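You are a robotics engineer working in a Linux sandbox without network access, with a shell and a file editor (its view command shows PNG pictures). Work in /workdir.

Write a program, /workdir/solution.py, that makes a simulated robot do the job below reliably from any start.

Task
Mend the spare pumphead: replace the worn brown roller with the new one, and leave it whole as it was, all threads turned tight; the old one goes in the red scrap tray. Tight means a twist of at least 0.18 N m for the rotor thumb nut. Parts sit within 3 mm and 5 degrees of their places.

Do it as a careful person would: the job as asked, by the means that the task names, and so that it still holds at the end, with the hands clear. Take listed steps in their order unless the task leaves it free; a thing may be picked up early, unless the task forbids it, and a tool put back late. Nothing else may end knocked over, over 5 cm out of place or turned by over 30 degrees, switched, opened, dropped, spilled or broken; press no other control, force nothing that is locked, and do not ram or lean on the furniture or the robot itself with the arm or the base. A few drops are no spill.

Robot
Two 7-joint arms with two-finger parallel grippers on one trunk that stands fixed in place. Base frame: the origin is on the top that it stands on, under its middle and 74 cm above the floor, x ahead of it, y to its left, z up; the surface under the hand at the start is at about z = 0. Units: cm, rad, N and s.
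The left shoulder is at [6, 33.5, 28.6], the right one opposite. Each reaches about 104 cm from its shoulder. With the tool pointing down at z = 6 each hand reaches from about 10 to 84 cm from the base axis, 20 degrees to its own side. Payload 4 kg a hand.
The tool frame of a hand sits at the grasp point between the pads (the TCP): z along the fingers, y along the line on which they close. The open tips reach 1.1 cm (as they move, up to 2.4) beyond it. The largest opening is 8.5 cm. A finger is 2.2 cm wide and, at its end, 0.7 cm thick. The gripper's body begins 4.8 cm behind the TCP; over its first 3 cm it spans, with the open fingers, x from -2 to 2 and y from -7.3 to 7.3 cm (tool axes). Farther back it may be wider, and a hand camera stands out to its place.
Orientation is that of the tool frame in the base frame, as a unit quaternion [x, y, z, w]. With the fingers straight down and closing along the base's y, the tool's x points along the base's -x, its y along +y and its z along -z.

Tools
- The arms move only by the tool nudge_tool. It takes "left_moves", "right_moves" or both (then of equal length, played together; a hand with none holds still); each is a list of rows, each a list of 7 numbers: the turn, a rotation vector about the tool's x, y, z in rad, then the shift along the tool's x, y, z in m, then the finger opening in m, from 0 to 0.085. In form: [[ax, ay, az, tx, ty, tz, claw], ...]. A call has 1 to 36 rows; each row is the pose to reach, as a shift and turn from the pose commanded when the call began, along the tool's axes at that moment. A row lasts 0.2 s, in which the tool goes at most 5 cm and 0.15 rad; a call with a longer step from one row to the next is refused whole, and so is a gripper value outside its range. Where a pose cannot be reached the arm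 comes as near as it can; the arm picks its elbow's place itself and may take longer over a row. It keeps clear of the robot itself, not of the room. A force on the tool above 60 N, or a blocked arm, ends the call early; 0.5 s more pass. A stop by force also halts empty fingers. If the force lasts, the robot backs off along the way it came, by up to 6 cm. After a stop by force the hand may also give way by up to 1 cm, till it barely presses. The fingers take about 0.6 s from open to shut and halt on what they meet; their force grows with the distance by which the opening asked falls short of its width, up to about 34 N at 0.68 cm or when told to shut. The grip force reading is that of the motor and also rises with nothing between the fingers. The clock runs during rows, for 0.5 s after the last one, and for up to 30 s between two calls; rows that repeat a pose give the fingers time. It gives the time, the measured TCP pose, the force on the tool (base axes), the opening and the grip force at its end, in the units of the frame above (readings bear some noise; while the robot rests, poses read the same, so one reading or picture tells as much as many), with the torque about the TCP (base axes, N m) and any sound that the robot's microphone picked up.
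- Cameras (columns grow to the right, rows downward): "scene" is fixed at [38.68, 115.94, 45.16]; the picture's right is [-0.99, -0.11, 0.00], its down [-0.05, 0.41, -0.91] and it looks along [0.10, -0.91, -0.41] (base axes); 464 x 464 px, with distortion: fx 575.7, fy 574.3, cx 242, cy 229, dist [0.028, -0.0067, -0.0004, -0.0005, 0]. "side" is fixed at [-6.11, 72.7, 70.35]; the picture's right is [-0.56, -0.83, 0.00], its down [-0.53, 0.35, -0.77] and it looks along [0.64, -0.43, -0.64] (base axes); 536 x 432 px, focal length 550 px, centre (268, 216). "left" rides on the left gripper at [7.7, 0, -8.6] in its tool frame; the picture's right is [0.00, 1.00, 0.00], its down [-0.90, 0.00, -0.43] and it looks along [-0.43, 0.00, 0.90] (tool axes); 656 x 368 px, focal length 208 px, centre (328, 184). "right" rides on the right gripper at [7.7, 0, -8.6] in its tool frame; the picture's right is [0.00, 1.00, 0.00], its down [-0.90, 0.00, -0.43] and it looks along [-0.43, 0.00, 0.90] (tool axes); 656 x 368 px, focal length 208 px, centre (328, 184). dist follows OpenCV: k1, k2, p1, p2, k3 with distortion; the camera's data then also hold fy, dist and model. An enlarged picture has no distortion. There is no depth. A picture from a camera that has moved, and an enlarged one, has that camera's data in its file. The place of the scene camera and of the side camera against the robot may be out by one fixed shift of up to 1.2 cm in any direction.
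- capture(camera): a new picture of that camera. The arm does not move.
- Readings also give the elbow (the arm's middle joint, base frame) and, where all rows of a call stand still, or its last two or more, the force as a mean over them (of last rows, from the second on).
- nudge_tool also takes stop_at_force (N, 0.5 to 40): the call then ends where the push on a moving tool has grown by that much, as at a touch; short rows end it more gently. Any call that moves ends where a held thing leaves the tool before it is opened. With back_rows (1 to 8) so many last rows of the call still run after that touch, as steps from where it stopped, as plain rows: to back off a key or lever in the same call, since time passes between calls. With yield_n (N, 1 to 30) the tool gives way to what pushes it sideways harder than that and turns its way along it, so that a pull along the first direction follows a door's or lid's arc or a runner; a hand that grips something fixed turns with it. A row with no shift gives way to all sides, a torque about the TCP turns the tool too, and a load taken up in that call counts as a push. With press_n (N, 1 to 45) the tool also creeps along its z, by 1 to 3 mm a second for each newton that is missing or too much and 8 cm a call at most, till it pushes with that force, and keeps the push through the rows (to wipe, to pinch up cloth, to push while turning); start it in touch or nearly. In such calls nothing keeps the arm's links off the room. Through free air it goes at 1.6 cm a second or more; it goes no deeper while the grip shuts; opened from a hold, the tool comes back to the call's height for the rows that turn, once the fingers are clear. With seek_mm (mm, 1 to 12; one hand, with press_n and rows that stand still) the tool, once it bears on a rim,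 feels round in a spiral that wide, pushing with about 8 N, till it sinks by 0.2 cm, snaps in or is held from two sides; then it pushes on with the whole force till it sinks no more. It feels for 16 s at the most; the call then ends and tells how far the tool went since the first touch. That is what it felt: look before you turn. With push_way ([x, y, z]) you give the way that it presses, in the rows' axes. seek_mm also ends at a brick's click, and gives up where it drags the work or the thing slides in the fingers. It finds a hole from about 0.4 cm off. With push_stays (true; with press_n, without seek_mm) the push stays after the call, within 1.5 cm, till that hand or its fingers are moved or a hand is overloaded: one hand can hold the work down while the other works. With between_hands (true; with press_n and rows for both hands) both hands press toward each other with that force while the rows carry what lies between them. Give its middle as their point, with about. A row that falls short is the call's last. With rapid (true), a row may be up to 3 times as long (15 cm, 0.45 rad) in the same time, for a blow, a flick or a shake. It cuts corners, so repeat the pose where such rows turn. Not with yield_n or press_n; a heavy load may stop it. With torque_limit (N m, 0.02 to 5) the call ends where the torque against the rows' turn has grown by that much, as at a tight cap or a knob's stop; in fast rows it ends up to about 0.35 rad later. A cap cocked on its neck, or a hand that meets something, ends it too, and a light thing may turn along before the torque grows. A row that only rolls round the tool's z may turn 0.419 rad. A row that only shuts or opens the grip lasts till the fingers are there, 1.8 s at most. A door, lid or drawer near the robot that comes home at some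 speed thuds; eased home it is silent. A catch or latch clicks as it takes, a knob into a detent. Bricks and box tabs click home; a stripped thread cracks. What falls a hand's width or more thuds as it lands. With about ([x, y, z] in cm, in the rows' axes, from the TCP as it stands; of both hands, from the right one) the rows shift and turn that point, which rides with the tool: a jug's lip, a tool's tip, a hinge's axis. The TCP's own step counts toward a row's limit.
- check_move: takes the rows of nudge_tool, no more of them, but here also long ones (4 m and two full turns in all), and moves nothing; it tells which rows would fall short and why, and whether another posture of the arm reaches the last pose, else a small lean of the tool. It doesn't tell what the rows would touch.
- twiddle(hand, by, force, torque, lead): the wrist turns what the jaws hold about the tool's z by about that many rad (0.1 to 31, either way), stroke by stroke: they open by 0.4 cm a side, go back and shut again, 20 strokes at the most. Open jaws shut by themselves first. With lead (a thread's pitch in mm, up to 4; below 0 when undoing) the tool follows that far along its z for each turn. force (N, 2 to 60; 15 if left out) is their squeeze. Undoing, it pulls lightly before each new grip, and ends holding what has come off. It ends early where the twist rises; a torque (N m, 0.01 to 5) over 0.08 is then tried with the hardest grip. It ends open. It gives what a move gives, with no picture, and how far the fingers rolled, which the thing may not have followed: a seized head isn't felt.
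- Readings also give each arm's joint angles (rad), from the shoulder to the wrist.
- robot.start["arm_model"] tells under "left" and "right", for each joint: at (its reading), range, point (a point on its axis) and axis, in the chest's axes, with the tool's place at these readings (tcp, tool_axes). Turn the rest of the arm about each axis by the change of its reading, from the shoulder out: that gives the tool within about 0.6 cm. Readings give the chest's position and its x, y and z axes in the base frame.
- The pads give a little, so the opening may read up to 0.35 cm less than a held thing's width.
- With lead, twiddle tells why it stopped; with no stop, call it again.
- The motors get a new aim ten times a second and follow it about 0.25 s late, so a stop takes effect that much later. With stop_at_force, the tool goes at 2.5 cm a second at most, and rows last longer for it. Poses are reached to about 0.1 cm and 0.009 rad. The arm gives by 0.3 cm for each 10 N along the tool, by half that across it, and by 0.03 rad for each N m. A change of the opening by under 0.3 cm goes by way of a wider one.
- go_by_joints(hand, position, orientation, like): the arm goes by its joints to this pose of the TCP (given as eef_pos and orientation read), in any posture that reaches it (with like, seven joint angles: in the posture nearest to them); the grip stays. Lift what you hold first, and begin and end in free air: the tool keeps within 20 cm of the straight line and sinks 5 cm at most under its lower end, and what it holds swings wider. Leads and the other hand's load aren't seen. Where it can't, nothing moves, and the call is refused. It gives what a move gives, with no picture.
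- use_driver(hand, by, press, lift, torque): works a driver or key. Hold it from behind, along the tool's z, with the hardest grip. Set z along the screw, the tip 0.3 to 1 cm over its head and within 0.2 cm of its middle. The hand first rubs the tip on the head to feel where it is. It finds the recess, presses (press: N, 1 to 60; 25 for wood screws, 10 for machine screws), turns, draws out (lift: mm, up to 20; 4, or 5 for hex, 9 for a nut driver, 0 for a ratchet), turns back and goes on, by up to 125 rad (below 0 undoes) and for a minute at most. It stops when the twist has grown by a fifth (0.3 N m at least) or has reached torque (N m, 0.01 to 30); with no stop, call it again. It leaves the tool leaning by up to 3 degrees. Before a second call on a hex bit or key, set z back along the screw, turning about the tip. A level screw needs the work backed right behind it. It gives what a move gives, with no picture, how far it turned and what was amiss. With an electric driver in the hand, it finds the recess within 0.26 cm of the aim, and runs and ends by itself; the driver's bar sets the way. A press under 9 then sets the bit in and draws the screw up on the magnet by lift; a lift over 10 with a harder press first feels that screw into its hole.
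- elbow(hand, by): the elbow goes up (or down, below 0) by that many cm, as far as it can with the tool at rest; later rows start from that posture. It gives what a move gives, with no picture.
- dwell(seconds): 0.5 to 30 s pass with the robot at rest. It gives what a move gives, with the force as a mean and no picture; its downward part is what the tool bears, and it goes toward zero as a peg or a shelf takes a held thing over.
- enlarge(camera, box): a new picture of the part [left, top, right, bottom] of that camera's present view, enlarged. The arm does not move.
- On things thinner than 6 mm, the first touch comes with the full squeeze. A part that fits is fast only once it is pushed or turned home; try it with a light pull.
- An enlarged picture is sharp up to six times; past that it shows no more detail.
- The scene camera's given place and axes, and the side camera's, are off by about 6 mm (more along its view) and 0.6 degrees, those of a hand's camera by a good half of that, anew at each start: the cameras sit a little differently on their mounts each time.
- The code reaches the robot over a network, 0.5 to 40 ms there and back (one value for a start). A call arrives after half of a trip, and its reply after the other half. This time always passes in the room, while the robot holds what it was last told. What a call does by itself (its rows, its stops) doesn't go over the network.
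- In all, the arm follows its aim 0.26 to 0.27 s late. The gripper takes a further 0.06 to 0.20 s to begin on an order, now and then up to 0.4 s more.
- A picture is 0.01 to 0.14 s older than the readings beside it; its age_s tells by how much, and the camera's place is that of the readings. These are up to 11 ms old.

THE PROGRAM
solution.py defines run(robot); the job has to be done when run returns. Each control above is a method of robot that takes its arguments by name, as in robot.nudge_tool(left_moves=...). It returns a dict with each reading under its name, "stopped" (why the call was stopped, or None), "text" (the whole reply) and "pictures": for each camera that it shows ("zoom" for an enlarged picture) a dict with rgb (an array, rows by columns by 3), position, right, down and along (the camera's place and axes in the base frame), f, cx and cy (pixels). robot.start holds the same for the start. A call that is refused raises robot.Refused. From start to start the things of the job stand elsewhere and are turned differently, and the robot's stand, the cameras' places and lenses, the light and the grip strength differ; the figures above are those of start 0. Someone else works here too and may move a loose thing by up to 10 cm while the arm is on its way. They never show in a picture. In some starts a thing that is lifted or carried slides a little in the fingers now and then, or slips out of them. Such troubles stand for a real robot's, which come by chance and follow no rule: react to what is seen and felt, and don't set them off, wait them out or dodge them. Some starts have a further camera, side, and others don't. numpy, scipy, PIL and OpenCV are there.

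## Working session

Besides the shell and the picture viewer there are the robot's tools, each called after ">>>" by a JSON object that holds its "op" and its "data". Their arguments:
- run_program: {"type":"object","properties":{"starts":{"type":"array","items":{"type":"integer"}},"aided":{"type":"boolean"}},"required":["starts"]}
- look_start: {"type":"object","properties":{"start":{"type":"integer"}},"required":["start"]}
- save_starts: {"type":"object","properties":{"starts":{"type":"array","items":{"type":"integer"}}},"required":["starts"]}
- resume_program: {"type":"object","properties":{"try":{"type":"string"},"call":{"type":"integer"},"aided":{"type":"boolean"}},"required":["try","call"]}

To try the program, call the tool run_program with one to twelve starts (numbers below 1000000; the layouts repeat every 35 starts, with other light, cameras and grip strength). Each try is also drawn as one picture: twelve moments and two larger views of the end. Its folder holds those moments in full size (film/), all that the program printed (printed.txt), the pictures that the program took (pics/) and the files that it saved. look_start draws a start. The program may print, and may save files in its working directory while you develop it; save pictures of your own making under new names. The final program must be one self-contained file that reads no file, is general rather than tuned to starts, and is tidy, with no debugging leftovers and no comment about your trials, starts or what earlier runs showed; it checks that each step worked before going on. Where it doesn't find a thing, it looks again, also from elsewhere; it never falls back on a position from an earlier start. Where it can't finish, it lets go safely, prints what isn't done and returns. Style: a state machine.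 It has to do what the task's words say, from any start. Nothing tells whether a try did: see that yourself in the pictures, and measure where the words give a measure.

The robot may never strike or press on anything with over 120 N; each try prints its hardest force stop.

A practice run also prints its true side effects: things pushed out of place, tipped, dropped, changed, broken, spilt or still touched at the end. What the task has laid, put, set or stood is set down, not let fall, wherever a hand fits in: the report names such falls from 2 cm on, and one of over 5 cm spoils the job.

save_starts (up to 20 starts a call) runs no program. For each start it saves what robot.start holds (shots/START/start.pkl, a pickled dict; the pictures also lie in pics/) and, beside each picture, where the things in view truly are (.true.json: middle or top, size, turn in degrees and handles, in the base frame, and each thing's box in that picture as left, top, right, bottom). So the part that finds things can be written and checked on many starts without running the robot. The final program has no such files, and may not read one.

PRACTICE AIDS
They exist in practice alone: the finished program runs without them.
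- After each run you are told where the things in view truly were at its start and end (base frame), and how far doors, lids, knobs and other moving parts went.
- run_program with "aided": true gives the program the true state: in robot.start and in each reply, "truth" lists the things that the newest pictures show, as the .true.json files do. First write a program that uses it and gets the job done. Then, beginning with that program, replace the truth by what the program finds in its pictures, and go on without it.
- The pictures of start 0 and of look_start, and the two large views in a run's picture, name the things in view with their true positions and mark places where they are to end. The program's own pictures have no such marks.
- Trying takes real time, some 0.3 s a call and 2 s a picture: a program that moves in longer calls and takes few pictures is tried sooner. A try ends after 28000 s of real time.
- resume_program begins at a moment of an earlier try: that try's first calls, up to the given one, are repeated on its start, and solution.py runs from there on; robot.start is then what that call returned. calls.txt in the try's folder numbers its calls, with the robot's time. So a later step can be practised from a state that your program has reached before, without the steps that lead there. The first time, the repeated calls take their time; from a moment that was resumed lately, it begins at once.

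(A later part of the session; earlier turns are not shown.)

>>> {"op": "run_program", "data": {"starts": [140,141,142,143,144,145,146,147,148,149,150,151]}}

```text
start 140: the program ran to its end; ended at 739 s after 278 calls; force stops 0; side effects: none; picture: runs/032_start140/film.png
truly, at the start (base frame, cm): spare pumphead middle [43.0, 36.7, 4.2], turned -175.0 degrees; new roller middle [36.0, 21.8, 1.2], turned 67.0 degrees; white roller middle [41.3, 35.5, 4.7], turned -175.0 degrees; white roller middle [44.9, 35.8, 4.7], turned -175.0 degrees; rotor disc middle [43.0, 36.7, 6.3], turned -175.0 degrees; brass collar middle [43.0, 36.7, 7.2], turned -175.0 degrees; rotor thumb nut middle [43.0, 36.7, 8.6], turned -175.0 degrees; clear rotor cover middle [43.0, 36.7, 7.6], turned -175.0 degrees; worn brown roller middle [42.9, 38.8, 4.7], turned -175.0 degrees; red scrap tray top [61.9, 60.6, 0.4], turned -157.0 degrees; red scrap tray middle [61.9, 60.6, 1.4], turned -157.0 degrees; green spares tray middle [24.4, 30.9, 0.6], turned -137.0 degrees
truly, at the end (base frame, cm): spare pumphead middle [43.0, 36.7, 4.2], turned -175.0 degrees; new roller middle [42.9, 38.8, 4.7], turned 103.0 degrees; white roller middle [41.3, 35.5, 4.7], turned -175.0 degrees; white roller middle [44.9, 35.8, 4.7], turned -175.0 degrees; rotor disc middle [43.0, 36.7, 6.3], turned -175.0 degrees; brass collar middle [43.0, 36.8, 7.2], turned -175.0 degrees; rotor thumb nut middle [43.0, 36.7, 8.6], turned -153.0 degrees; clear rotor cover middle [43.0, 36.7, 7.6], turned -175.0 degrees; worn brown roller middle [61.8, 60.5, 1.6], turned -160.0 degrees; red scrap tray top [61.9, 60.6, 0.4], turned -157.0 degrees
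cover: set aside
thumb nut: set aside
collar: set aside
set_aside: the left hand did not get to its place (stopped in row 8 (left hand): the held thing left the tool; the commanded pose is now the measured one)
disc: set aside
worn roller: put in the scrap tray
new roller: mounted
disc: mounted
collar: mounted
thumb nut: mounted
cover: mounted
The pumphead is mended.

start 141: the program ran to its end; ended at 720 s after 304 calls; force stops 0; side effects: none; picture: runs/032_start141/film.png
truly, at the start (base frame, cm): spare pumphead middle [30.5, 34.2, 4.2], turned -172.0 degrees; new roller middle [23.8, 45.4, 1.2], turned 15.0 degrees; white roller middle [28.9, 32.9, 4.7], turned -172.0 degrees; white roller middle [32.5, 33.4, 4.7], turned -172.0 degrees; rotor disc middle [30.5, 34.2, 6.3], turned -172.0 degrees; brass collar middle [30.5, 34.2, 7.2], turned -172.0 degrees; rotor thumb nut middle [30.5, 34.2, 8.6], turned -172.0 degrees; clear rotor cover middle [30.5, 34.2, 7.6], turned -172.0 degrees; worn brown roller middle [30.2, 36.3, 4.7], turned -172.0 degrees; red scrap tray top [44.5, 62.6, 0.4], turned -160.0 degrees; red scrap tray middle [44.5, 62.6, 1.4], turned -160.0 degrees; green spares tray middle [15.4, 17.9, 0.6], turned -116.0 degrees
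truly, at the end (base frame, cm): spare pumphead middle [30.5, 34.2, 4.2], turned -171.0 degrees; new roller middle [30.2, 36.2, 4.7], turned 129.0 degrees; white roller middle [28.9, 32.8, 4.7], turned -171.0 degrees; white roller middle [32.5, 33.4, 4.7], turned -171.0 degrees; rotor disc middle [30.6, 34.2, 6.3], turned -171.0 degrees; brass collar middle [30.5, 34.1, 7.2], turned -172.0 degrees; rotor thumb nut middle [30.5, 34.2, 8.6], turned 53.0 degrees; clear rotor cover middle [30.5, 34.2, 7.6], turned -172.0 degrees; worn brown roller middle [44.3, 62.4, 1.6], turned -141.0 degrees; red scrap tray top [44.5, 62.6, 0.4], turned -160.0 degrees
cover: set aside
thumb nut: set aside
collar: set aside
disc: set aside
worn roller: put in the scrap tray
set_aside: the left hand did not get to its place (stopped in row 10 (left hand): the held thing left the tool; the commanded pose is now the measured one)
set_aside: the new roller is not in the fingers
new roller: mounted
disc: mounted
collar: mounted
thumb nut: mounted
cover: mounted
The pumphead is mended.

start 142: the program ran to its end; ended at 714 s after 275 calls; force stops 0; side effects: none; picture: runs/032_start142/film.png
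truly, at the start (base frame, cm): spare pumphead middle [37.4, 32.3, 4.2], turned -157.0 degrees; new roller middle [14.8, 17.1, 1.6], turned -74.0 degrees; white roller middle [36.1, 30.7, 4.7], turned -157.0 degrees; white roller middle [39.5, 32.1, 4.7], turned -157.0 degrees; rotor disc middle [37.4, 32.3, 6.3], turned -157.0 degrees; brass collar middle [37.4, 32.3, 7.2], turned -157.0 degrees; rotor thumb nut middle [37.4, 32.3, 8.6], turned -157.0 degrees; clear rotor cover middle [37.4, 32.3, 7.6], turned -157.0 degrees; worn brown roller middle [36.6, 34.3, 4.7], turned -157.0 degrees; red scrap tray top [53.8, 51.7, 0.4], turned -141.0 degrees; red scrap tray middle [53.8, 51.7, 1.4], turned -141.0 degrees; green spares tray middle [16.6, 18.1, 0.6], turned -103.0 degrees
truly, at the end (base frame, cm): spare pumphead middle [37.4, 32.3, 4.2], turned -157.0 degrees; new roller middle [36.6, 34.2, 4.7], turned -112.0 degrees; white roller middle [36.1, 30.6, 4.7], turned -157.0 degrees; white roller middle [39.4, 32.1, 4.7], turned -157.0 degrees; rotor disc middle [37.3, 32.3, 6.3], turned -157.0 degrees; brass collar middle [37.3, 32.3, 7.2], turned -157.0 degrees; rotor thumb nut middle [37.4, 32.3, 8.6], turned 39.0 degrees; clear rotor cover middle [37.4, 32.3, 7.6], turned -157.0 degrees; worn brown roller middle [53.5, 51.6, 1.6], turned -142.0 degrees; red scrap tray top [53.8, 51.7, 0.4], turned -141.0 degrees
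cover: set aside
thumb nut: set aside
collar: set aside
disc: set aside
worn roller: put in the scrap tray
new roller: mounted
disc: mounted
collar: mounted
thumb nut: mounted
cover: mounted
The pumphead is mended.

start 143: the program ran to its end; ended at 679 s after 241 calls; force stops 0; side effects: none; picture: runs/032_start143/film.png
truly, at the start (base frame, cm): spare pumphead middle [49.0, -34.8, 4.2], turned -174.0 degrees; new roller middle [33.8, -26.5, 1.2], turned 78.0 degrees; white roller middle [47.3, -36.0, 4.7], turned -174.0 degrees; white roller middle [50.9, -35.6, 4.7], turned -174.0 degrees; rotor disc middle [49.0, -34.8, 6.3], turned -174.0 degrees; brass collar middle [49.0, -34.8, 7.2], turned -174.0 degrees; rotor thumb nut middle [49.0, -34.8, 8.6], turned -174.0 degrees; clear rotor cover middle [49.0, -34.8, 7.6], turned -174.0 degrees; worn brown roller middle [48.7, -32.7, 4.7], turned -174.0 degrees; red scrap tray top [61.6, -52.2, 0.4], turned 104.0 degrees; red scrap tray middle [61.6, -52.2, 1.4], turned 104.0 degrees; green spares tray middle [35.1, -12.1, 0.6], turned 126.0 degrees
truly, at the end (base frame, cm): spare pumphead middle [48.9, -34.7, 4.2], turned -174.0 degrees; new roller middle [48.7, -32.7, 4.7], turned 52.0 degrees; white roller middle [47.2, -36.0, 4.7], turned -174.0 degrees; white roller middle [50.8, -35.6, 4.7], turned -174.0 degrees; rotor disc middle [48.9, -34.7, 6.3], turned -174.0 degrees; brass collar middle [48.9, -34.8, 7.2], turned -174.0 degrees; rotor thumb nut middle [48.9, -34.7, 8.6], turned -171.0 degrees; clear rotor cover middle [48.9, -34.7, 7.6], turned -174.0 degrees; worn brown roller middle [61.2, -52.0, 1.6], turned 171.0 degrees; red scrap tray top [61.6, -52.2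, 0.4], turned 104.0 degrees
cover: set aside
thumb nut: set aside
collar: set aside
disc: set aside
worn roller: put in the scrap tray
new roller: mounted
disc: mounted
collar: mounted
thumb nut: mounted
cover: mounted
The pumphead is mended.

start 144: the program ran to its end; ended at 700 s after 266 calls; force stops 0; side effects: none; picture: runs/032_start144/film.png
truly, at the start (base frame, cm): spare pumphead middle [40.1, -40.2, 4.2], turned 70.0 degrees; new roller middle [42.2, -3.2, 1.2], turned -8.0 degrees; white roller middle [39.8, -38.2, 4.7], turned 70.0 degrees; white roller middle [38.5, -41.6, 4.7], turned 70.0 degrees; rotor disc middle [40.1, -40.2, 6.3], turned 70.0 degrees; brass collar middle [40.1, -40.2, 7.2], turned 70.0 degrees; rotor thumb nut middle [40.1, -40.2, 8.6], turned 70.0 degrees; clear rotor cover middle [40.1, -40.2, 7.6], turned 70.0 degrees; worn brown roller middle [42.1, -40.9, 4.7], turned 70.0 degrees; red scrap tray top [65.2, -47.8, 0.4], turned 156.0 degrees; green spares tray middle [28.6, -17.7, 0.6], turned 108.0 degrees; red scrap tray middle [65.2, -47.8, 1.4], turned 156.0 degrees
truly, at the end (base frame, cm): spare pumphead middle [40.1, -40.2, 4.2], turned 70.0 degrees; new roller middle [42.1, -41.0, 4.7], turned -58.0 degrees; white roller middle [39.8, -38.2, 4.7], turned 71.0 degrees; white roller middle [38.6, -41.6, 4.7], turned 70.0 degrees; rotor disc middle [40.2, -40.3, 6.3], turned 70.0 degrees; brass collar middle [40.1, -40.2, 7.2], turned 70.0 degrees; rotor thumb nut middle [40.1, -40.2, 8.6], turned 176.0 degrees; clear rotor cover middle [40.1, -40.2, 7.6], turned 70.0 degrees; worn brown roller middle [65.2, -47.9, 1.6], turned 70.0 degrees; red scrap tray top [65.2, -47.8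, 0.4], turned 156.0 degrees
cover: set aside
thumb nut: set aside
collar: set aside
disc: set aside
worn roller: put in the scrap tray
new roller: mounted
disc: mounted
collar: mounted
thumb nut: mounted
cover: mounted
The pumphead is mended.

start 145: the program ran to its end; ended at 666 s after 236 calls; force stops 0; side effects: none; picture: runs/032_start145/film.png
truly, at the start (base frame, cm): spare pumphead middle [45.3, -29.3, 4.2], turned 164.0 degrees; new roller middle [40.9, -6.0, 1.2], turned -17.0 degrees; white roller middle [43.3, -29.8, 4.7], turned 164.0 degrees; white roller middle [46.8, -30.8, 4.7], turned 164.0 degrees; rotor disc middle [45.3, -29.3, 6.3], turned 164.0 degrees; brass collar middle [45.3, -29.3, 7.2], turned 164.0 degrees; rotor thumb nut middle [45.3, -29.3, 8.6], turned 164.0 degrees; clear rotor cover middle [45.3, -29.3, 7.6], turned 164.0 degrees; worn brown roller middle [45.9, -27.3, 4.7], turned 164.0 degrees; red scrap tray top [58.8, -42.7, 0.4], turned 140.0 degrees; green spares tray middle [25.3, -10.2, 0.6], turned 135.0 degrees; red scrap tray middle [58.8, -42.7, 1.4], turned 140.0 degrees
truly, at the end (base frame, cm): spare pumphead middle [45.4, -29.3, 4.2], turned 164.0 degrees; new roller middle [45.9, -27.3, 4.7], turned -48.0 degrees; white roller middle [43.3, -29.8, 4.7], turned 164.0 degrees; rotor disc middle [45.3, -29.3, 6.3], turned 163.0 degrees; brass collar middle [45.3, -29.3, 7.2], turned 164.0 degrees; rotor thumb nut middle [45.4, -29.3, 8.6], turned 178.0 degrees; clear rotor cover middle [45.4, -29.3, 7.6], turned 164.0 degrees; worn brown roller middle [58.5, -42.7, 1.6], turned 149.0 degrees; red scrap tray top [58.8, -42.7, 0.4], turned 140.0 degrees
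cover: set aside
thumb nut: set aside
collar: set aside
disc: set aside
worn roller: put in the scrap tray
new roller: mounted
disc: mounted
collar: mounted
thumb nut: mounted
cover: mounted
The pumphead is mended.

start 146: the program ran to its end; ended at 684 s after 268 calls; force stops 0; side effects: none; picture: runs/032_start146/film.png
truly, at the start (base frame, cm): spare pumphead middle [45.8, 30.7, 4.2], turned -169.0 degrees; new roller middle [25.0, 22.0, 1.2], turned 79.0 degrees; white roller middle [44.2, 29.4, 4.7], turned -169.0 degrees; white roller middle [47.8, 30.0, 4.7], turned -169.0 degrees; rotor disc middle [45.8, 30.7, 6.3], turned -169.0 degrees; brass collar middle [45.8, 30.7, 7.2], turned -169.0 degrees; rotor thumb nut middle [45.8, 30.7, 8.6], turned -169.0 degrees; clear rotor cover middle [45.8, 30.7, 7.6], turned -169.0 degrees; worn brown roller middle [45.4, 32.8, 4.7], turned -169.0 degrees; red scrap tray top [51.4, 53.3, 0.4], turned -102.0 degrees; red scrap tray middle [51.4, 53.3, 1.4], turned -102.0 degrees; green spares tray middle [17.4, 14.7, 0.6], turned -128.0 degrees
truly, at the end (base frame, cm): spare pumphead middle [45.8, 30.7, 4.2], turned -169.0 degrees; new roller middle [45.4, 32.8, 4.7], turned 135.0 degrees; white roller middle [44.2, 29.4, 4.7], turned -169.0 degrees; white roller middle [47.7, 30.0, 4.7], turned -169.0 degrees; rotor disc middle [45.7, 30.8, 6.3], turned -169.0 degrees; brass collar middle [45.8, 30.8, 7.2], turned -169.0 degrees; rotor thumb nut middle [45.8, 30.7, 8.6], turned -154.0 degrees; clear rotor cover middle [45.8, 30.7, 7.6], turned -169.0 degrees; worn brown roller middle [51.1, 53.2, 1.6], turned -139.0 degrees; red scrap tray top [51.4, 53.3, 0.4], turned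 -102.0 degrees
cover: set aside
thumb nut: set aside
collar: set aside
disc: set aside
worn roller: put in the scrap tray
new roller: mounted
disc: mounted
collar: mounted
thumb nut: mounted
cover: mounted
The pumphead is mended.

start 147: the program ran to its end; ended at 663 s after 249 calls; force stops 0; side effects: none; picture: runs/032_start147/film.png
truly, at the start (base frame, cm): spare pumphead middle [46.4, -35.0, 4.2], turned 151.0 degrees; new roller middle [34.3, -26.8, 1.2], turned 4.0 degrees; white roller middle [44.3, -35.0, 4.7], turned 151.0 degrees; white roller middle [47.4, -36.8, 4.7], turned 151.0 degrees; rotor disc middle [46.4, -35.0, 6.3], turned 151.0 degrees; brass collar middle [46.4, -35.0, 7.2], turned 151.0 degrees; rotor thumb nut middle [46.4, -35.0, 8.6], turned 151.0 degrees; clear rotor cover middle [46.4, -35.0, 7.6], turned 151.0 degrees; worn brown roller middle [47.4, -33.2, 4.7], turned 151.0 degrees; red scrap tray top [59.2, -50.8, 0.4], turned 169.0 degrees; red scrap tray middle [59.2, -50.8, 1.4], turned 169.0 degrees; green spares tray middle [29.7, -17.6, 0.6], turned 150.0 degrees
truly, at the end (base frame, cm): spare pumphead middle [46.3, -35.0, 4.2], turned 151.0 degrees; new roller middle [47.3, -33.1, 4.7], turned -40.0 degrees; white roller middle [44.2, -35.0, 4.7], turned 151.0 degrees; white roller middle [47.4, -36.8, 4.7], turned 151.0 degrees; rotor disc middle [46.3, -34.9, 6.3], turned 151.0 degrees; brass collar middle [46.3, -35.0, 7.2], turned 151.0 degrees; rotor thumb nut middle [46.3, -35.0, 8.6], turned -166.0 degrees; clear rotor cover middle [46.3, -35.0, 7.6], turned 151.0 degrees; worn brown roller middle [58.9, -50.8, 1.6], turned 136.0 degrees; red scrap tray top [59.2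, -50.8, 0.4], turned 169.0 degrees
cover: set aside
thumb nut: set aside
collar: set aside
disc: set aside
worn roller: put in the scrap tray
new roller: mounted
disc: mounted
collar: mounted
thumb nut: mounted
cover: mounted
The pumphead is mended.

start 148: the program ran to its end; ended at 680 s after 251 calls; force stops 0; side effects: none; picture: runs/032_start148/film.png
truly, at the start (base frame, cm): spare pumphead middle [44.2, -34.9, 4.2], turned 123.0 degrees; new roller middle [45.2, -8.9, 1.2], turned -162.0 degrees; white roller middle [42.3, -33.9, 4.7], turned 123.0 degrees; white roller middle [44.3, -37.0, 4.7], turned 123.0 degrees; rotor disc middle [44.2, -34.9, 6.3], turned 123.0 degrees; brass collar middle [44.2, -34.9, 7.2], turned 123.0 degrees; rotor thumb nut middle [44.2, -34.9, 8.6], turned 123.0 degrees; clear rotor cover middle [44.2, -34.9, 7.6], turned 123.0 degrees; worn brown roller middle [45.9, -33.8, 4.7], turned 123.0 degrees; red scrap tray top [60.4, -49.2, 0.4], turned 150.0 degrees; red scrap tray middle [60.4, -49.2, 1.4], turned 150.0 degrees; green spares tray middle [37.1, -19.2, 0.6], turned 125.0 degrees; plate board middle [42.4, -67.9, -15.7], turned 135.0 degrees
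truly, at the end (base frame, cm): spare pumphead middle [44.2, -34.9, 4.2], turned 123.0 degrees; new roller middle [46.0, -33.8, 4.7], turned 171.0 degrees; white roller middle [42.3, -33.9, 4.7], turned 123.0 degrees; white roller middle [44.3, -37.0, 4.7], turned 123.0 degrees; rotor disc middle [44.2, -34.9, 6.3], turned 123.0 degrees; brass collar middle [44.2, -34.9, 7.2], turned 123.0 degrees; rotor thumb nut middle [44.2, -34.9, 8.6], turned 170.0 degrees; clear rotor cover middle [44.2, -34.9, 7.6], turned 123.0 degrees; worn brown roller middle [60.1, -49.1, 1.6], turned 108.0 degrees; red scrap tray top [60.4, -49.2, 0.4], turned 150.0 degrees
cover: set aside
thumb nut: set aside
collar: set aside
disc: set aside
worn roller: put in the scrap tray
new roller: mounted
disc: mounted
collar: mounted
thumb nut: mounted
cover: mounted
The pumphead is mended.

start 149: the program ran to its end; ended at 669 s after 246 calls; force stops 0; side effects: none; picture: runs/032_start149/film.png
truly, at the start (base frame, cm): spare pumphead middle [32.8, -33.1, 4.2], turned 74.0 degrees; new roller middle [36.5, -17.9, 1.2], turned 85.0 degrees; white roller middle [32.3, -31.1, 4.7], turned 74.0 degrees; white roller middle [31.3, -34.6, 4.7], turned 74.0 degrees; rotor disc middle [32.8, -33.1, 6.3], turned 74.0 degrees; brass collar middle [32.8, -33.1, 7.2], turned 74.0 degrees; rotor thumb nut middle [32.8, -33.1, 8.6], turned 74.0 degrees; clear rotor cover middle [32.8, -33.1, 7.6], turned 74.0 degrees; worn brown roller middle [34.8, -33.7, 4.7], turned 74.0 degrees; red scrap tray top [51.7, -19.9, 0.4], turned -9.0 degrees; red scrap tray middle [51.7, -19.9, 1.4], turned -9.0 degrees; green spares tray middle [27.4, -3.6, 0.6], turned 106.0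 degrees
truly, at the end (base frame, cm): spare pumphead middle [32.7, -33.2, 4.2], turned 74.0 degrees; new roller middle [34.8, -33.7, 4.7], turned 55.0 degrees; white roller middle [32.3, -31.1, 4.7], turned 74.0 degrees; white roller middle [31.3, -34.6, 4.7], turned 74.0 degrees; rotor disc middle [32.8, -33.2, 6.3], turned 74.0 degrees; brass collar middle [32.8, -33.1, 7.2], turned 75.0 degrees; rotor thumb nut middle [32.7, -33.2, 8.6], turned 19.0 degrees; clear rotor cover middle [32.7, -33.2, 7.6], turned 74.0 degrees; worn brown roller middle [51.4, -19.9, 1.6], turned 89.0 degrees; red scrap tray top [51.7, -19.9, 0.4], turned -9.0 degrees
cover: set aside
thumb nut: set aside
collar: set aside
disc: set aside
worn roller: put in the scrap tray
new roller: mounted
disc: mounted
collar: mounted
thumb nut: mounted
cover: mounted
The pumphead is mended.

start 150: the program ran to its end; ended at 681 s after 252 calls; force stops 0; side effects: none; picture: runs/032_start150/film.png
truly, at the start (base frame, cm): spare pumphead middle [50.2, -23.3, 4.2], turned 86.0 degrees; new roller middle [54.0, -3.5, 1.2], turned 94.0 degrees; white roller middle [49.2, -21.4, 4.7], turned 86.0 degrees; white roller middle [49.0, -25.0, 4.7], turned 86.0 degrees; rotor disc middle [50.2, -23.3, 6.3], turned 86.0 degrees; brass collar middle [50.2, -23.3, 7.2], turned 86.0 degrees; rotor thumb nut middle [50.2, -23.3, 8.6], turned 86.0 degrees; clear rotor cover middle [50.2, -23.3, 7.6], turned 86.0 degrees; worn brown roller middle [52.3, -23.4, 4.7], turned 86.0 degrees; red scrap tray top [64.8, -34.7, 0.4], turned 159.0 degrees; red scrap tray middle [64.8, -34.7, 1.4], turned 159.0 degrees; green spares tray middle [34.2, -4.8, 0.6], turned 152.0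 degrees; plate board middle [38.9, -57.3, -15.7], turned 135.0 degrees
truly, at the end (base frame, cm): spare pumphead middle [50.2, -23.3, 4.2], turned 86.0 degrees; new roller middle [52.3, -23.4, 4.7], turned 74.0 degrees; white roller middle [49.2, -21.4, 4.7], turned 86.0 degrees; white roller middle [49.0, -25.0, 4.7], turned 86.0 degrees; rotor disc middle [50.1, -23.2, 6.3], turned 86.0 degrees; brass collar middle [50.1, -23.3, 7.2], turned 93.0 degrees; rotor thumb nut middle [50.2, -23.3, 8.6], turned -111.0 degrees; clear rotor cover middle [50.2, -23.3, 7.6], turned 86.0 degrees; worn brown roller middle [64.6, -34.8, 1.6], turned 71.0 degrees; red scrap tray top [64.8, -34.7, 0.4], turned 159.0 degrees
cover: set aside
thumb nut: set aside
collar: set aside
disc: set aside
worn roller: put in the scrap tray
new roller: mounted
disc: mounted
collar: mounted
thumb nut: mounted
cover: mounted
The pumphead is mended.

start 151: the program ran to its end; ended at 791 s after 321 calls; force stops 0; side effects: none; picture: runs/032_start151/film.png
truly, at the start (base frame, cm): spare pumphead middle [44.2, -3.1, 4.2], turned 99.0 degrees; new roller middle [22.9, 11.4, 1.2], turned 20.0 degrees; white roller middle [42.9, -1.4, 4.7], turned 99.0 degrees; white roller middle [43.5, -5.0, 4.7], turned 99.0 degrees; rotor disc middle [44.2, -3.1, 6.3], turned 99.0 degrees; brass collar middle [44.2, -3.1, 7.2], turned 99.0 degrees; rotor thumb nut middle [44.2, -3.1, 8.6], turned 99.0 degrees; clear rotor cover middle [44.2, -3.1, 7.6], turned 99.0 degrees; worn brown roller middle [46.3, -2.8, 4.7], turned 99.0 degrees; red scrap tray top [21.3, -10.4, 0.4], turned 106.0 degrees; green spares tray middle [34.8, 13.5, 0.6], turned 83.0 degrees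; red scrap tray middle [21.3, -10.4, 1.4], turned 106.0 degrees
truly, at the end (base frame, cm): spare pumphead middle [44.2, -3.1, 4.2], turned 98.0 degrees; new roller middle [46.3, -2.8, 4.7], turned 28.0 degrees; white roller middle [42.9, -1.4, 4.7], turned 98.0 degrees; white roller middle [43.4, -5.0, 4.7], turned 98.0 degrees; rotor disc middle [44.2, -3.1, 6.3], turned 99.0 degrees; brass collar middle [44.2, -3.0, 7.2], turned 99.0 degrees; rotor thumb nut middle [44.2, -3.1, 8.6], turned 69.0 degrees; clear rotor cover middle [44.2, -3.1, 7.6], turned 103.0 degrees; worn brown roller middle [21.1, -10.1, 1.6], turned 68.0 degrees; red scrap tray top [21.3, -10.4, 0.4], turned 106.0 degrees
cover: set aside
thumb nut: set aside
collar: set aside
lift: the disc is not in the fingers
disc: set aside
worn roller: put in the scrap tray
new roller: mounted
bring: the left hand did not get to its place (stopped in row 10 (left hand): the held thing left the tool; the commanded pose is now the measured one)
disc: mounted
lift: the collar is not in the fingers
collar: mounted
thumb nut: mounted
cover: mounted
The pumphead is mended.
```

View /workdir/runs/032_start151/film.png

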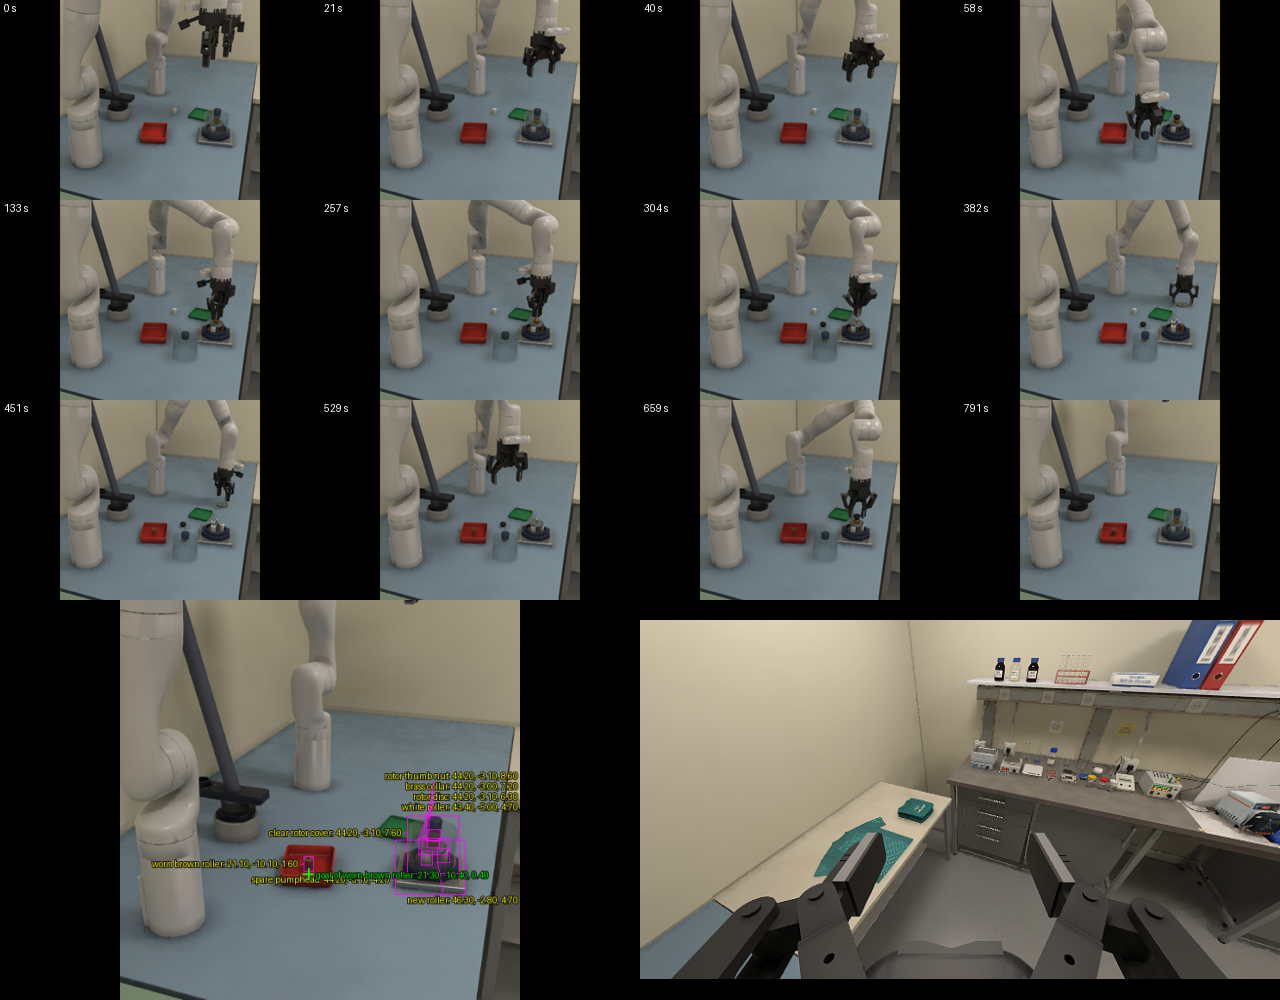

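```bash
cd /workdir && cp solution.py old/final_a.py
```

```text
(no output)
```

>>> {"op": "run_program", "data": {"starts": [152,153,154,155,156,157,158,159,160,161,162,163]}}

```text
start 152: the program ran to its end; ended at 688 s after 262 calls; force stops 0; side effects: none; picture: runs/033_start152/film.png
truly, at the start (base frame, cm): spare pumphead middle [48.6, -28.8, 4.2], turned 138.0 degrees; new roller middle [35.3, -21.2, 1.2], turned 148.0 degrees; white roller middle [46.6, -28.3, 4.7], turned 138.0 degrees; white roller middle [49.3, -30.8, 4.7], turned 138.0 degrees; rotor disc middle [48.6, -28.8, 6.3], turned 138.0 degrees; brass collar middle [48.6, -28.8, 7.2], turned 138.0 degrees; rotor thumb nut middle [48.6, -28.8, 8.6], turned 138.0 degrees; clear rotor cover middle [48.6, -28.8, 7.6], turned 138.0 degrees; worn brown roller middle [50.0, -27.2, 4.7], turned 138.0 degrees; red scrap tray top [57.8, -44.4, 0.4], turned 111.0 degrees; green spares tray middle [26.7, -7.7, 0.6], turned 142.0 degrees; red scrap tray middle [57.8, -44.4, 1.4], turned 111.0 degrees
truly, at the end (base frame, cm): spare pumphead middle [48.6, -28.8, 4.2], turned 138.0 degrees; new roller middle [50.0, -27.3, 4.7], turned 121.0 degrees; white roller middle [46.6, -28.3, 4.7], turned 138.0 degrees; white roller middle [49.3, -30.7, 4.7], turned 138.0 degrees; rotor disc middle [48.6, -28.8, 6.3], turned 138.0 degrees; brass collar middle [48.6, -28.8, 7.2], turned 138.0 degrees; rotor thumb nut middle [48.6, -28.8, 8.6], turned 164.0 degrees; clear rotor cover middle [48.6, -28.8, 7.6], turned 138.0 degrees; worn brown roller middle [57.6, -44.2, 1.6], turned 104.0 degrees; red scrap tray top [57.8, -44.4, 0.4], turned 111.0 degrees
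cover: set aside
thumb nut: set aside
collar: set aside
disc: set aside
worn roller: put in the scrap tray
new roller: mounted
disc: mounted
collar: mounted
thumb nut: mounted
cover: mounted
The pumphead is mended.

start 153: the program ran to its end; ended at 698 s after 260 calls; force stops 0; side effects: none; picture: runs/033_start153/film.png
truly, at the start (base frame, cm): spare pumphead middle [43.0, -17.5, 4.2], turned 154.0 degrees; new roller middle [38.4, -3.4, 1.2], turned 128.0 degrees; white roller middle [40.9, -17.6, 4.7], turned 154.0 degrees; white roller middle [44.2, -19.2, 4.7], turned 154.0 degrees; rotor disc middle [43.0, -17.5, 6.3], turned 154.0 degrees; brass collar middle [43.0, -17.5, 7.2], turned 154.0 degrees; rotor thumb nut middle [43.0, -17.5, 8.6], turned 154.0 degrees; clear rotor cover middle [43.0, -17.5, 7.6], turned 154.0 degrees; worn brown roller middle [44.0, -15.6, 4.7], turned 154.0 degrees; red scrap tray top [58.5, -45.5, 0.4], turned 115.0 degrees; green spares tray middle [23.2, -9.1, 0.6], turned 127.0 degrees; red scrap tray middle [58.5, -45.5, 1.4], turned 115.0 degrees
truly, at the end (base frame, cm): spare pumphead middle [43.0, -17.5, 4.2], turned 154.0 degrees; new roller middle [43.9, -15.7, 4.7], turned 115.0 degrees; white roller middle [40.9, -17.7, 4.7], turned 154.0 degrees; rotor disc middle [42.9, -17.5, 6.3], turned 154.0 degrees; brass collar middle [43.0, -17.6, 7.2], turned 153.0 degrees; rotor thumb nut middle [43.0, -17.5, 8.6], turned -163.0 degrees; clear rotor cover middle [43.0, -17.5, 7.6], turned 154.0 degrees; worn brown roller middle [58.2, -45.6, 1.6], turned 109.0 degrees; red scrap tray top [58.5, -45.5, 0.4], turned 115.0 degrees
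cover: set aside
thumb nut: set aside
collar: set aside
disc: set aside
worn roller: put in the scrap tray
new roller: mounted
disc: mounted
collar: mounted
thumb nut: mounted
cover: mounted
The pumphead is mended.

start 154: the program ran to its end; ended at 678 s after 248 calls; force stops 0; side effects: none; picture: runs/033_start154/film.png
truly, at the start (base frame, cm): spare pumphead middle [37.8, -7.6, 4.2], turned 133.0 degrees; new roller middle [49.7, -10.7, 1.2], turned -42.0 degrees; white roller middle [35.8, -7.0, 4.7], turned 133.0 degrees; white roller middle [38.3, -9.6, 4.7], turned 133.0 degrees; rotor disc middle [37.8, -7.6, 6.3], turned 133.0 degrees; brass collar middle [37.8, -7.6, 7.2], turned 133.0 degrees; rotor thumb nut middle [37.8, -7.6, 8.6], turned 133.0 degrees; clear rotor cover middle [37.8, -7.6, 7.6], turned 133.0 degrees; worn brown roller middle [39.3, -6.2, 4.7], turned 133.0 degrees; red scrap tray top [40.6, -35.3, 0.4], turned 169.0 degrees; red scrap tray middle [40.6, -35.3, 1.4], turned 169.0 degrees; green spares tray middle [23.5, 0.3, 0.6], turned 117.0 degrees
truly, at the end (base frame, cm): spare pumphead middle [37.8, -7.7, 4.2], turned 133.0 degrees; new roller middle [39.3, -6.2, 4.7], turned 16.0 degrees; white roller middle [35.7, -7.1, 4.7], turned 133.0 degrees; rotor disc middle [37.8, -7.6, 6.3], turned 133.0 degrees; brass collar middle [37.7, -7.6, 7.2], turned 133.0 degrees; rotor thumb nut middle [37.8, -7.7, 8.6], turned -126.0 degrees; clear rotor cover middle [37.8, -7.7, 7.6], turned 136.0 degrees; worn brown roller middle [40.2, -35.4, 1.6], turned 89.0 degrees; red scrap tray top [40.6, -35.3, 0.4], turned 169.0 degrees
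cover: set aside
thumb nut: set aside
collar: set aside
disc: set aside
worn roller: put in the scrap tray
new roller: mounted
disc: mounted
collar: mounted
thumb nut: mounted
cover: mounted
The pumphead is mended.

start 155: the program ran to its end; ended at 691 s after 250 calls; force stops 0; side effects: none; picture: runs/033_start155/film.png
truly, at the start (base frame, cm): spare pumphead middle [40.6, -17.1, 4.2], turned 76.0 degrees; new roller middle [16.1, -2.0, 1.2], turned 22.0 degrees; white roller middle [40.0, -15.1, 4.7], turned 76.0 degrees; white roller middle [39.1, -18.6, 4.7], turned 76.0 degrees; rotor disc middle [40.6, -17.1, 6.3], turned 76.0 degrees; brass collar middle [40.6, -17.1, 7.2], turned 76.0 degrees; rotor thumb nut middle [40.6, -17.1, 8.6], turned 76.0 degrees; clear rotor cover middle [40.6, -17.1, 7.6], turned 76.0 degrees; worn brown roller middle [42.6, -17.6, 4.7], turned 76.0 degrees; red scrap tray top [57.3, -39.5, 0.4], turned 145.0 degrees; red scrap tray middle [57.3, -39.5, 1.4], turned 145.0 degrees; green spares tray middle [24.3, -6.0, 0.6], turned 135.0 degrees
truly, at the end (base frame, cm): spare pumphead middle [40.6, -17.2, 4.2], turned 76.0 degrees; new roller middle [42.6, -17.6, 4.7], turned 24.0 degrees; white roller middle [40.1, -15.1, 4.7], turned 76.0 degrees; white roller middle [39.2, -18.7, 4.7], turned 76.0 degrees; rotor disc middle [40.7, -17.2, 6.3], turned 76.0 degrees; brass collar middle [40.7, -17.2, 7.2], turned 76.0 degrees; rotor thumb nut middle [40.6, -17.2, 8.6], turned 76.0 degrees; clear rotor cover middle [40.6, -17.2, 7.6], turned 76.0 degrees; worn brown roller middle [57.1, -39.3, 1.6], turned 47.0 degrees; red scrap tray top [57.3, -39.5, 0.4], turned 145.0 degrees
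cover: set aside
thumb nut: set aside
collar: set aside
disc: set aside
worn roller: put in the scrap tray
new roller: mounted
disc: mounted
collar: mounted
thumb nut: mounted
cover: mounted
The pumphead is mended.

start 156: the program ran to its end; ended at 696 s after 247 calls; force stops 0; side effects: none; picture: runs/033_start156/film.png
truly, at the start (base frame, cm): spare pumphead middle [48.8, -23.0, 4.2], turned 160.0 degrees; new roller middle [19.8, -13.3, 1.2], turned -57.0 degrees; white roller middle [46.7, -23.4, 4.7], turned 160.0 degrees; white roller middle [50.1, -24.6, 4.7], turned 160.0 degrees; rotor disc middle [48.8, -23.0, 6.3], turned 160.0 degrees; brass collar middle [48.8, -23.0, 7.2], turned 160.0 degrees; rotor thumb nut middle [48.8, -23.0, 8.6], turned 160.0 degrees; clear rotor cover middle [48.8, -23.0, 7.6], turned 160.0 degrees; worn brown roller middle [49.5, -21.0, 4.7], turned 160.0 degrees; red scrap tray top [59.7, -42.8, 0.4], turned 162.0 degrees; green spares tray middle [33.1, -13.8, 0.6], turned 159.0 degrees; red scrap tray middle [59.7, -42.8, 1.4], turned 162.0 degrees
truly, at the end (base frame, cm): spare pumphead middle [48.8, -23.0, 4.2], turned 160.0 degrees; new roller middle [49.5, -21.0, 4.7], turned -91.0 degrees; white roller middle [46.8, -23.3, 4.7], turned 160.0 degrees; white roller middle [50.2, -24.5, 4.7], turned 160.0 degrees; rotor disc middle [48.9, -23.0, 6.3], turned 160.0 degrees; brass collar middle [48.8, -23.0, 7.2], turned 160.0 degrees; rotor thumb nut middle [48.8, -23.0, 8.6], turned 97.0 degrees; clear rotor cover middle [48.8, -23.0, 7.6], turned 161.0 degrees; worn brown roller middle [59.3, -42.7, 1.6], turned 131.0 degrees; red scrap tray top [59.7, -42.8, 0.4], turned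 162.0 degrees
cover: set aside
thumb nut: set aside
collar: set aside
disc: set aside
worn roller: put in the scrap tray
new roller: mounted
disc: mounted
collar: mounted
thumb nut: mounted
cover: mounted
The pumphead is mended.

start 157: the program ran to its end; ended at 776 s after 312 calls; force stops 0; side effects: none; picture: runs/033_start157/film.png
truly, at the start (base frame, cm): spare pumphead middle [43.0, -33.5, 4.2], turned 126.0 degrees; new roller middle [36.1, -3.7, 1.2], turned 25.0 degrees; white roller middle [41.1, -32.6, 4.7], turned 126.0 degrees; white roller middle [43.3, -35.6, 4.7], turned 126.0 degrees; rotor disc middle [43.0, -33.5, 6.3], turned 126.0 degrees; brass collar middle [43.0, -33.5, 7.2], turned 126.0 degrees; rotor thumb nut middle [43.0, -33.5, 8.6], turned 126.0 degrees; clear rotor cover middle [43.0, -33.5, 7.6], turned 126.0 degrees; worn brown roller middle [44.7, -32.3, 4.7], turned 126.0 degrees; red scrap tray top [55.8, -45.3, 0.4], turned 156.0 degrees; red scrap tray middle [55.8, -45.3, 1.4], turned 156.0 degrees; green spares tray middle [27.7, -13.0, 0.6], turned 128.0 degrees
truly, at the end (base frame, cm): spare pumphead middle [43.0, -33.5, 4.2], turned 126.0 degrees; new roller middle [44.7, -32.3, 4.7], turned -21.0 degrees; white roller middle [41.1, -32.7, 4.7], turned 126.0 degrees; rotor disc middle [43.0, -33.6, 6.3], turned 126.0 degrees; brass collar middle [43.0, -33.5, 7.2], turned 126.0 degrees; rotor thumb nut middle [43.0, -33.5, 8.6], turned 172.0 degrees; clear rotor cover middle [43.0, -33.5, 7.6], turned 129.0 degrees; worn brown roller middle [55.5, -45.3, 1.6], turned 111.0 degrees; red scrap tray top [55.8, -45.3, 0.4], turned 156.0 degrees
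cover: set aside
thumb nut: set aside
collar: set aside
disc: set aside
worn roller: put in the scrap tray
bring: the right hand did not get to its place (stopped in row 14 (right hand): the held thing left the tool; the commanded pose is now the measured one)
new roller: mounted
disc: mounted
collar: mounted
thumb nut: mounted
cover: mounted
The pumphead is mended.

start 158: the program ran to its end; ended at 677 s after 266 calls; force stops 0; side effects: none; picture: runs/033_start158/film.png
truly, at the start (base frame, cm): spare pumphead middle [35.4, -34.2, 4.2], turned 152.0 degrees; new roller middle [50.8, -40.5, 1.2], turned -144.0 degrees; white roller middle [33.3, -34.3, 4.7], turned 152.0 degrees; white roller middle [36.5, -36.0, 4.7], turned 152.0 degrees; rotor disc middle [35.4, -34.2, 6.3], turned 152.0 degrees; brass collar middle [35.4, -34.2, 7.2], turned 152.0 degrees; rotor thumb nut middle [35.4, -34.2, 8.6], turned 152.0 degrees; clear rotor cover middle [35.4, -34.2, 7.6], turned 152.0 degrees; worn brown roller middle [36.4, -32.4, 4.7], turned 152.0 degrees; red scrap tray top [52.5, -25.5, 0.4], turned 152.0 degrees; green spares tray middle [33.8, -9.4, 0.6], turned 165.0 degrees; red scrap tray middle [52.5, -25.5, 1.4], turned 152.0 degrees
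truly, at the end (base frame, cm): spare pumphead middle [35.4, -34.3, 4.2], turned 152.0 degrees; new roller middle [36.4, -32.4, 4.7], turned -141.0 degrees; white roller middle [33.3, -34.4, 4.7], turned 152.0 degrees; white roller middle [36.5, -36.0, 4.7], turned 152.0 degrees; rotor disc middle [35.5, -34.3, 6.3], turned 152.0 degrees; brass collar middle [35.4, -34.3, 7.2], turned 152.0 degrees; rotor thumb nut middle [35.4, -34.3, 8.6], turned 41.0 degrees; clear rotor cover middle [35.4, -34.3, 7.6], turned 152.0 degrees; worn brown roller middle [52.0, -25.3, 1.6], turned 168.0 degrees; red scrap tray top [52.5, -25.5, 0.4], turned 152.0 degrees
cover: set aside
thumb nut: set aside
collar: set aside
disc: set aside
worn roller: put in the scrap tray
new roller: mounted
disc: mounted
collar: mounted
thumb nut: mounted
cover: mounted
The pumphead is mended.

start 159: the program ran to its end; ended at 682 s after 250 calls; force stops 0; side effects: none; picture: runs/033_start159/film.png
truly, at the start (base frame, cm): spare pumphead middle [20.5, -4.5, 4.2], turned 48.0 degrees; new roller middle [40.6, 1.0, 1.2], turned 143.0 degrees; white roller middle [20.9, -2.5, 4.7], turned 48.0 degrees; white roller middle [18.5, -5.2, 4.7], turned 48.0 degrees; rotor disc middle [20.5, -4.5, 6.3], turned 48.0 degrees; brass collar middle [20.5, -4.5, 7.2], turned 48.0 degrees; rotor thumb nut middle [20.5, -4.5, 8.6], turned 48.0 degrees; clear rotor cover middle [20.5, -4.5, 7.6], turned 48.0 degrees; worn brown roller middle [22.0, -6.0, 4.7], turned 48.0 degrees; red scrap tray top [28.3, -24.3, 0.4], turned 107.0 degrees; red scrap tray middle [28.3, -24.3, 1.4], turned 107.0 degrees; green spares tray middle [30.8, 19.5, 0.6], turned 117.0 degrees
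truly, at the end (base frame, cm): spare pumphead middle [20.5, -4.5, 4.2], turned 48.0 degrees; new roller middle [22.1, -5.9, 4.7], turned 176.0 degrees; white roller middle [20.9, -2.5, 4.7], turned 48.0 degrees; white roller middle [18.5, -5.2, 4.7], turned 48.0 degrees; rotor disc middle [20.5, -4.5, 6.3], turned 48.0 degrees; brass collar middle [20.4, -4.6, 7.2], turned 48.0 degrees; rotor thumb nut middle [20.5, -4.5, 8.6], turned 87.0 degrees; clear rotor cover middle [20.5, -4.5, 7.6], turned 47.0 degrees; worn brown roller middle [28.2, -24.1, 1.6], turned 48.0 degrees; red scrap tray top [28.3, -24.3, 0.4], turned 107.0 degrees
cover: set aside
thumb nut: set aside
collar: set aside
disc: set aside
worn roller: put in the scrap tray
new roller: mounted
disc: mounted
collar: mounted
thumb nut: mounted
cover: mounted
The pumphead is mended.

start 160: the program ran to its end; ended at 730 s after 303 calls; force stops 0; side effects: none; picture: runs/033_start160/film.png
truly, at the start (base frame, cm): spare pumphead middle [21.7, 2.8, 4.2], turned 78.0 degrees; new roller middle [20.6, 26.4, 1.2], turned -89.0 degrees; white roller middle [21.1, 4.8, 4.7], turned 78.0 degrees; white roller middle [20.3, 1.2, 4.7], turned 78.0 degrees; rotor disc middle [21.7, 2.8, 6.3], turned 78.0 degrees; brass collar middle [21.7, 2.8, 7.2], turned 78.0 degrees; rotor thumb nut middle [21.7, 2.8, 8.6], turned 78.0 degrees; clear rotor cover middle [21.7, 2.8, 7.6], turned 78.0 degrees; worn brown roller middle [23.8, 2.3, 4.7], turned 78.0 degrees; red scrap tray top [26.9, -28.9, 0.4], turned 117.0 degrees; green spares tray middle [30.8, 19.6, 0.6], turned 91.0 degrees; red scrap tray middle [26.9, -28.9, 1.4], turned 117.0 degrees
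truly, at the end (base frame, cm): spare pumphead middle [21.7, 2.8, 4.2], turned 78.0 degrees; new roller middle [23.8, 2.4, 4.7], turned -86.0 degrees; white roller middle [21.1, 4.8, 4.7], turned 78.0 degrees; white roller middle [20.4, 1.2, 4.7], turned 78.0 degrees; rotor disc middle [21.8, 2.8, 6.3], turned 78.0 degrees; brass collar middle [21.7, 2.8, 7.2], turned 78.0 degrees; rotor thumb nut middle [21.7, 2.8, 8.6], turned -131.0 degrees; clear rotor cover middle [21.7, 2.8, 7.6], turned 78.0 degrees; worn brown roller middle [26.9, -28.8, 1.6], turned 63.0 degrees; red scrap tray top [26.9, -28.9, 0.4], turned 117.0 degrees
cover: set aside
thumb nut: set aside
collar: set aside
disc: set aside
worn roller: put in the scrap tray
new roller: mounted
disc: mounted
collar: mounted
thumb nut: mounted
cover: mounted
The pumphead is mended.

start 161: the program ran to its end; ended at 702 s after 270 calls; force stops 0; side effects: none; picture: runs/033_start161/film.png
truly, at the start (base frame, cm): spare pumphead middle [46.0, -25.2, 4.2], turned 145.0 degrees; new roller middle [45.2, -1.7, 1.2], turned 131.0 degrees; white roller middle [44.0, -25.0, 4.7], turned 145.0 degrees; white roller middle [46.9, -27.1, 4.7], turned 145.0 degrees; rotor disc middle [46.0, -25.2, 6.3], turned 145.0 degrees; brass collar middle [46.0, -25.2, 7.2], turned 145.0 degrees; rotor thumb nut middle [46.0, -25.2, 8.6], turned 145.0 degrees; clear rotor cover middle [46.0, -25.2, 7.6], turned 145.0 degrees; worn brown roller middle [47.3, -23.5, 4.7], turned 145.0 degrees; red scrap tray top [60.5, -47.9, 0.4], turned 124.0 degrees; red scrap tray middle [60.5, -47.9, 1.4], turned 124.0 degrees; green spares tray middle [25.4, -13.9, 0.6], turned 174.0 degrees
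truly, at the end (base frame, cm): spare pumphead middle [46.0, -25.2, 4.2], turned 144.0 degrees; new roller middle [47.2, -23.5, 4.7], turned 139.0 degrees; white roller middle [43.9, -25.0, 4.7], turned 144.0 degrees; white roller middle [46.8, -27.1, 4.7], turned 144.0 degrees; rotor disc middle [46.0, -25.2, 6.3], turned 144.0 degrees; brass collar middle [46.0, -25.2, 7.2], turned 144.0 degrees; rotor thumb nut middle [46.0, -25.2, 8.6], turned 154.0 degrees; clear rotor cover middle [46.0, -25.2, 7.6], turned 145.0 degrees; worn brown roller middle [60.1, -47.8, 1.6], turned 115.0 degrees; red scrap tray top [60.5, -47.9, 0.4], turned 124.0 degrees
cover: set aside
thumb nut: set aside
collar: set aside
disc: set aside
worn roller: put in the scrap tray
new roller: mounted
disc: mounted
collar: mounted
thumb nut: mounted
cover: mounted
The pumphead is mended.

start 162: the program ran to its end; ended at 701 s after 263 calls; force stops 0; side effects: none; picture: runs/033_start162/film.png
truly, at the start (base frame, cm): spare pumphead middle [50.3, -41.6, 4.2], turned 129.0 degrees; new roller middle [34.3, -24.2, 1.6], turned -103.0 degrees; white roller middle [48.4, -40.9, 4.7], turned 129.0 degrees; white roller middle [50.7, -43.7, 4.7], turned 129.0 degrees; rotor disc middle [50.3, -41.6, 6.3], turned 129.0 degrees; brass collar middle [50.3, -41.6, 7.2], turned 129.0 degrees; rotor thumb nut middle [50.3, -41.6, 8.6], turned 129.0 degrees; clear rotor cover middle [50.3, -41.6, 7.6], turned 129.0 degrees; worn brown roller middle [52.0, -40.3, 4.7], turned 129.0 degrees; red scrap tray top [66.7, -49.3, 0.4], turned 108.0 degrees; green spares tray middle [31.5, -21.5, 0.6], turned 106.0 degrees; red scrap tray middle [66.7, -49.3, 1.4],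 turned 108.0 degrees
truly, at the end (base frame, cm): spare pumphead middle [50.4, -41.6, 4.2], turned 129.0 degrees; new roller middle [52.0, -40.3, 4.7], turned -139.0 degrees; white roller middle [48.4, -40.9, 4.7], turned 129.0 degrees; white roller middle [50.7, -43.7, 4.7], turned 129.0 degrees; rotor disc middle [50.3, -41.6, 6.3], turned 129.0 degrees; brass collar middle [50.4, -41.6, 7.2], turned 129.0 degrees; rotor thumb nut middle [50.4, -41.6, 8.6], turned 176.0 degrees; clear rotor cover middle [50.4, -41.6, 7.6], turned 129.0 degrees; worn brown roller middle [66.5, -49.3, 1.6], turned 130.0 degrees; red scrap tray top [66.7, -49.3, 0.4], turned 108.0 degrees
cover: set aside
thumb nut: set aside
collar: set aside
disc: set aside
worn roller: put in the scrap tray
new roller: mounted
disc: mounted
collar: mounted
thumb nut: mounted
cover: mounted
The pumphead is mended.

start 163: the program ran to its end; ended at 747 s after 280 calls; force stops 0; side effects: none; picture: runs/033_start163/film.png
truly, at the start (base frame, cm): spare pumphead middle [30.7, 32.7, 4.2], turned -119.0 degrees; new roller middle [11.9, 21.5, 1.6], turned 15.0 degrees; white roller middle [30.7, 30.6, 4.7], turned -119.0 degrees; white roller middle [32.5, 33.7, 4.7], turned -119.0 degrees; rotor disc middle [30.7, 32.7, 6.3], turned -119.0 degrees; brass collar middle [30.7, 32.7, 7.2], turned -119.0 degrees; rotor thumb nut middle [30.7, 32.7, 8.6], turned -119.0 degrees; clear rotor cover middle [30.7, 32.7, 7.6], turned -119.0 degrees; worn brown roller middle [28.9, 33.7, 4.7], turned -119.0 degrees; red scrap tray top [40.3, 47.3, 0.4], turned -104.0 degrees; red scrap tray middle [40.3, 47.3, 1.4], turned -104.0 degrees
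truly, at the end (base frame, cm): spare pumphead middle [30.7, 32.6, 4.2], turned -119.0 degrees; new roller middle [28.9, 33.7, 4.7], turned 16.0 degrees; white roller middle [30.7, 30.6, 4.7], turned -119.0 degrees; white roller middle [32.5, 33.7, 4.7], turned -119.0 degrees; rotor disc middle [30.7, 32.6, 6.3], turned -119.0 degrees; brass collar middle [30.6, 32.7, 7.2], turned -119.0 degrees; rotor thumb nut middle [30.7, 32.6, 8.6], turned 91.0 degrees; clear rotor cover middle [30.7, 32.6, 7.6], turned -119.0 degrees; worn brown roller middle [40.0, 47.2, 1.6], turned -104.0 degrees; red scrap tray top [40.3, 47.3, 0.4], turned -104.0 degrees
cover: set aside
thumb nut: set aside
collar: set aside
disc: set aside
worn roller: put in the scrap tray
new roller: mounted
disc: mounted
collar: mounted
thumb nut: mounted
cover: mounted
The pumphead is mended.
```

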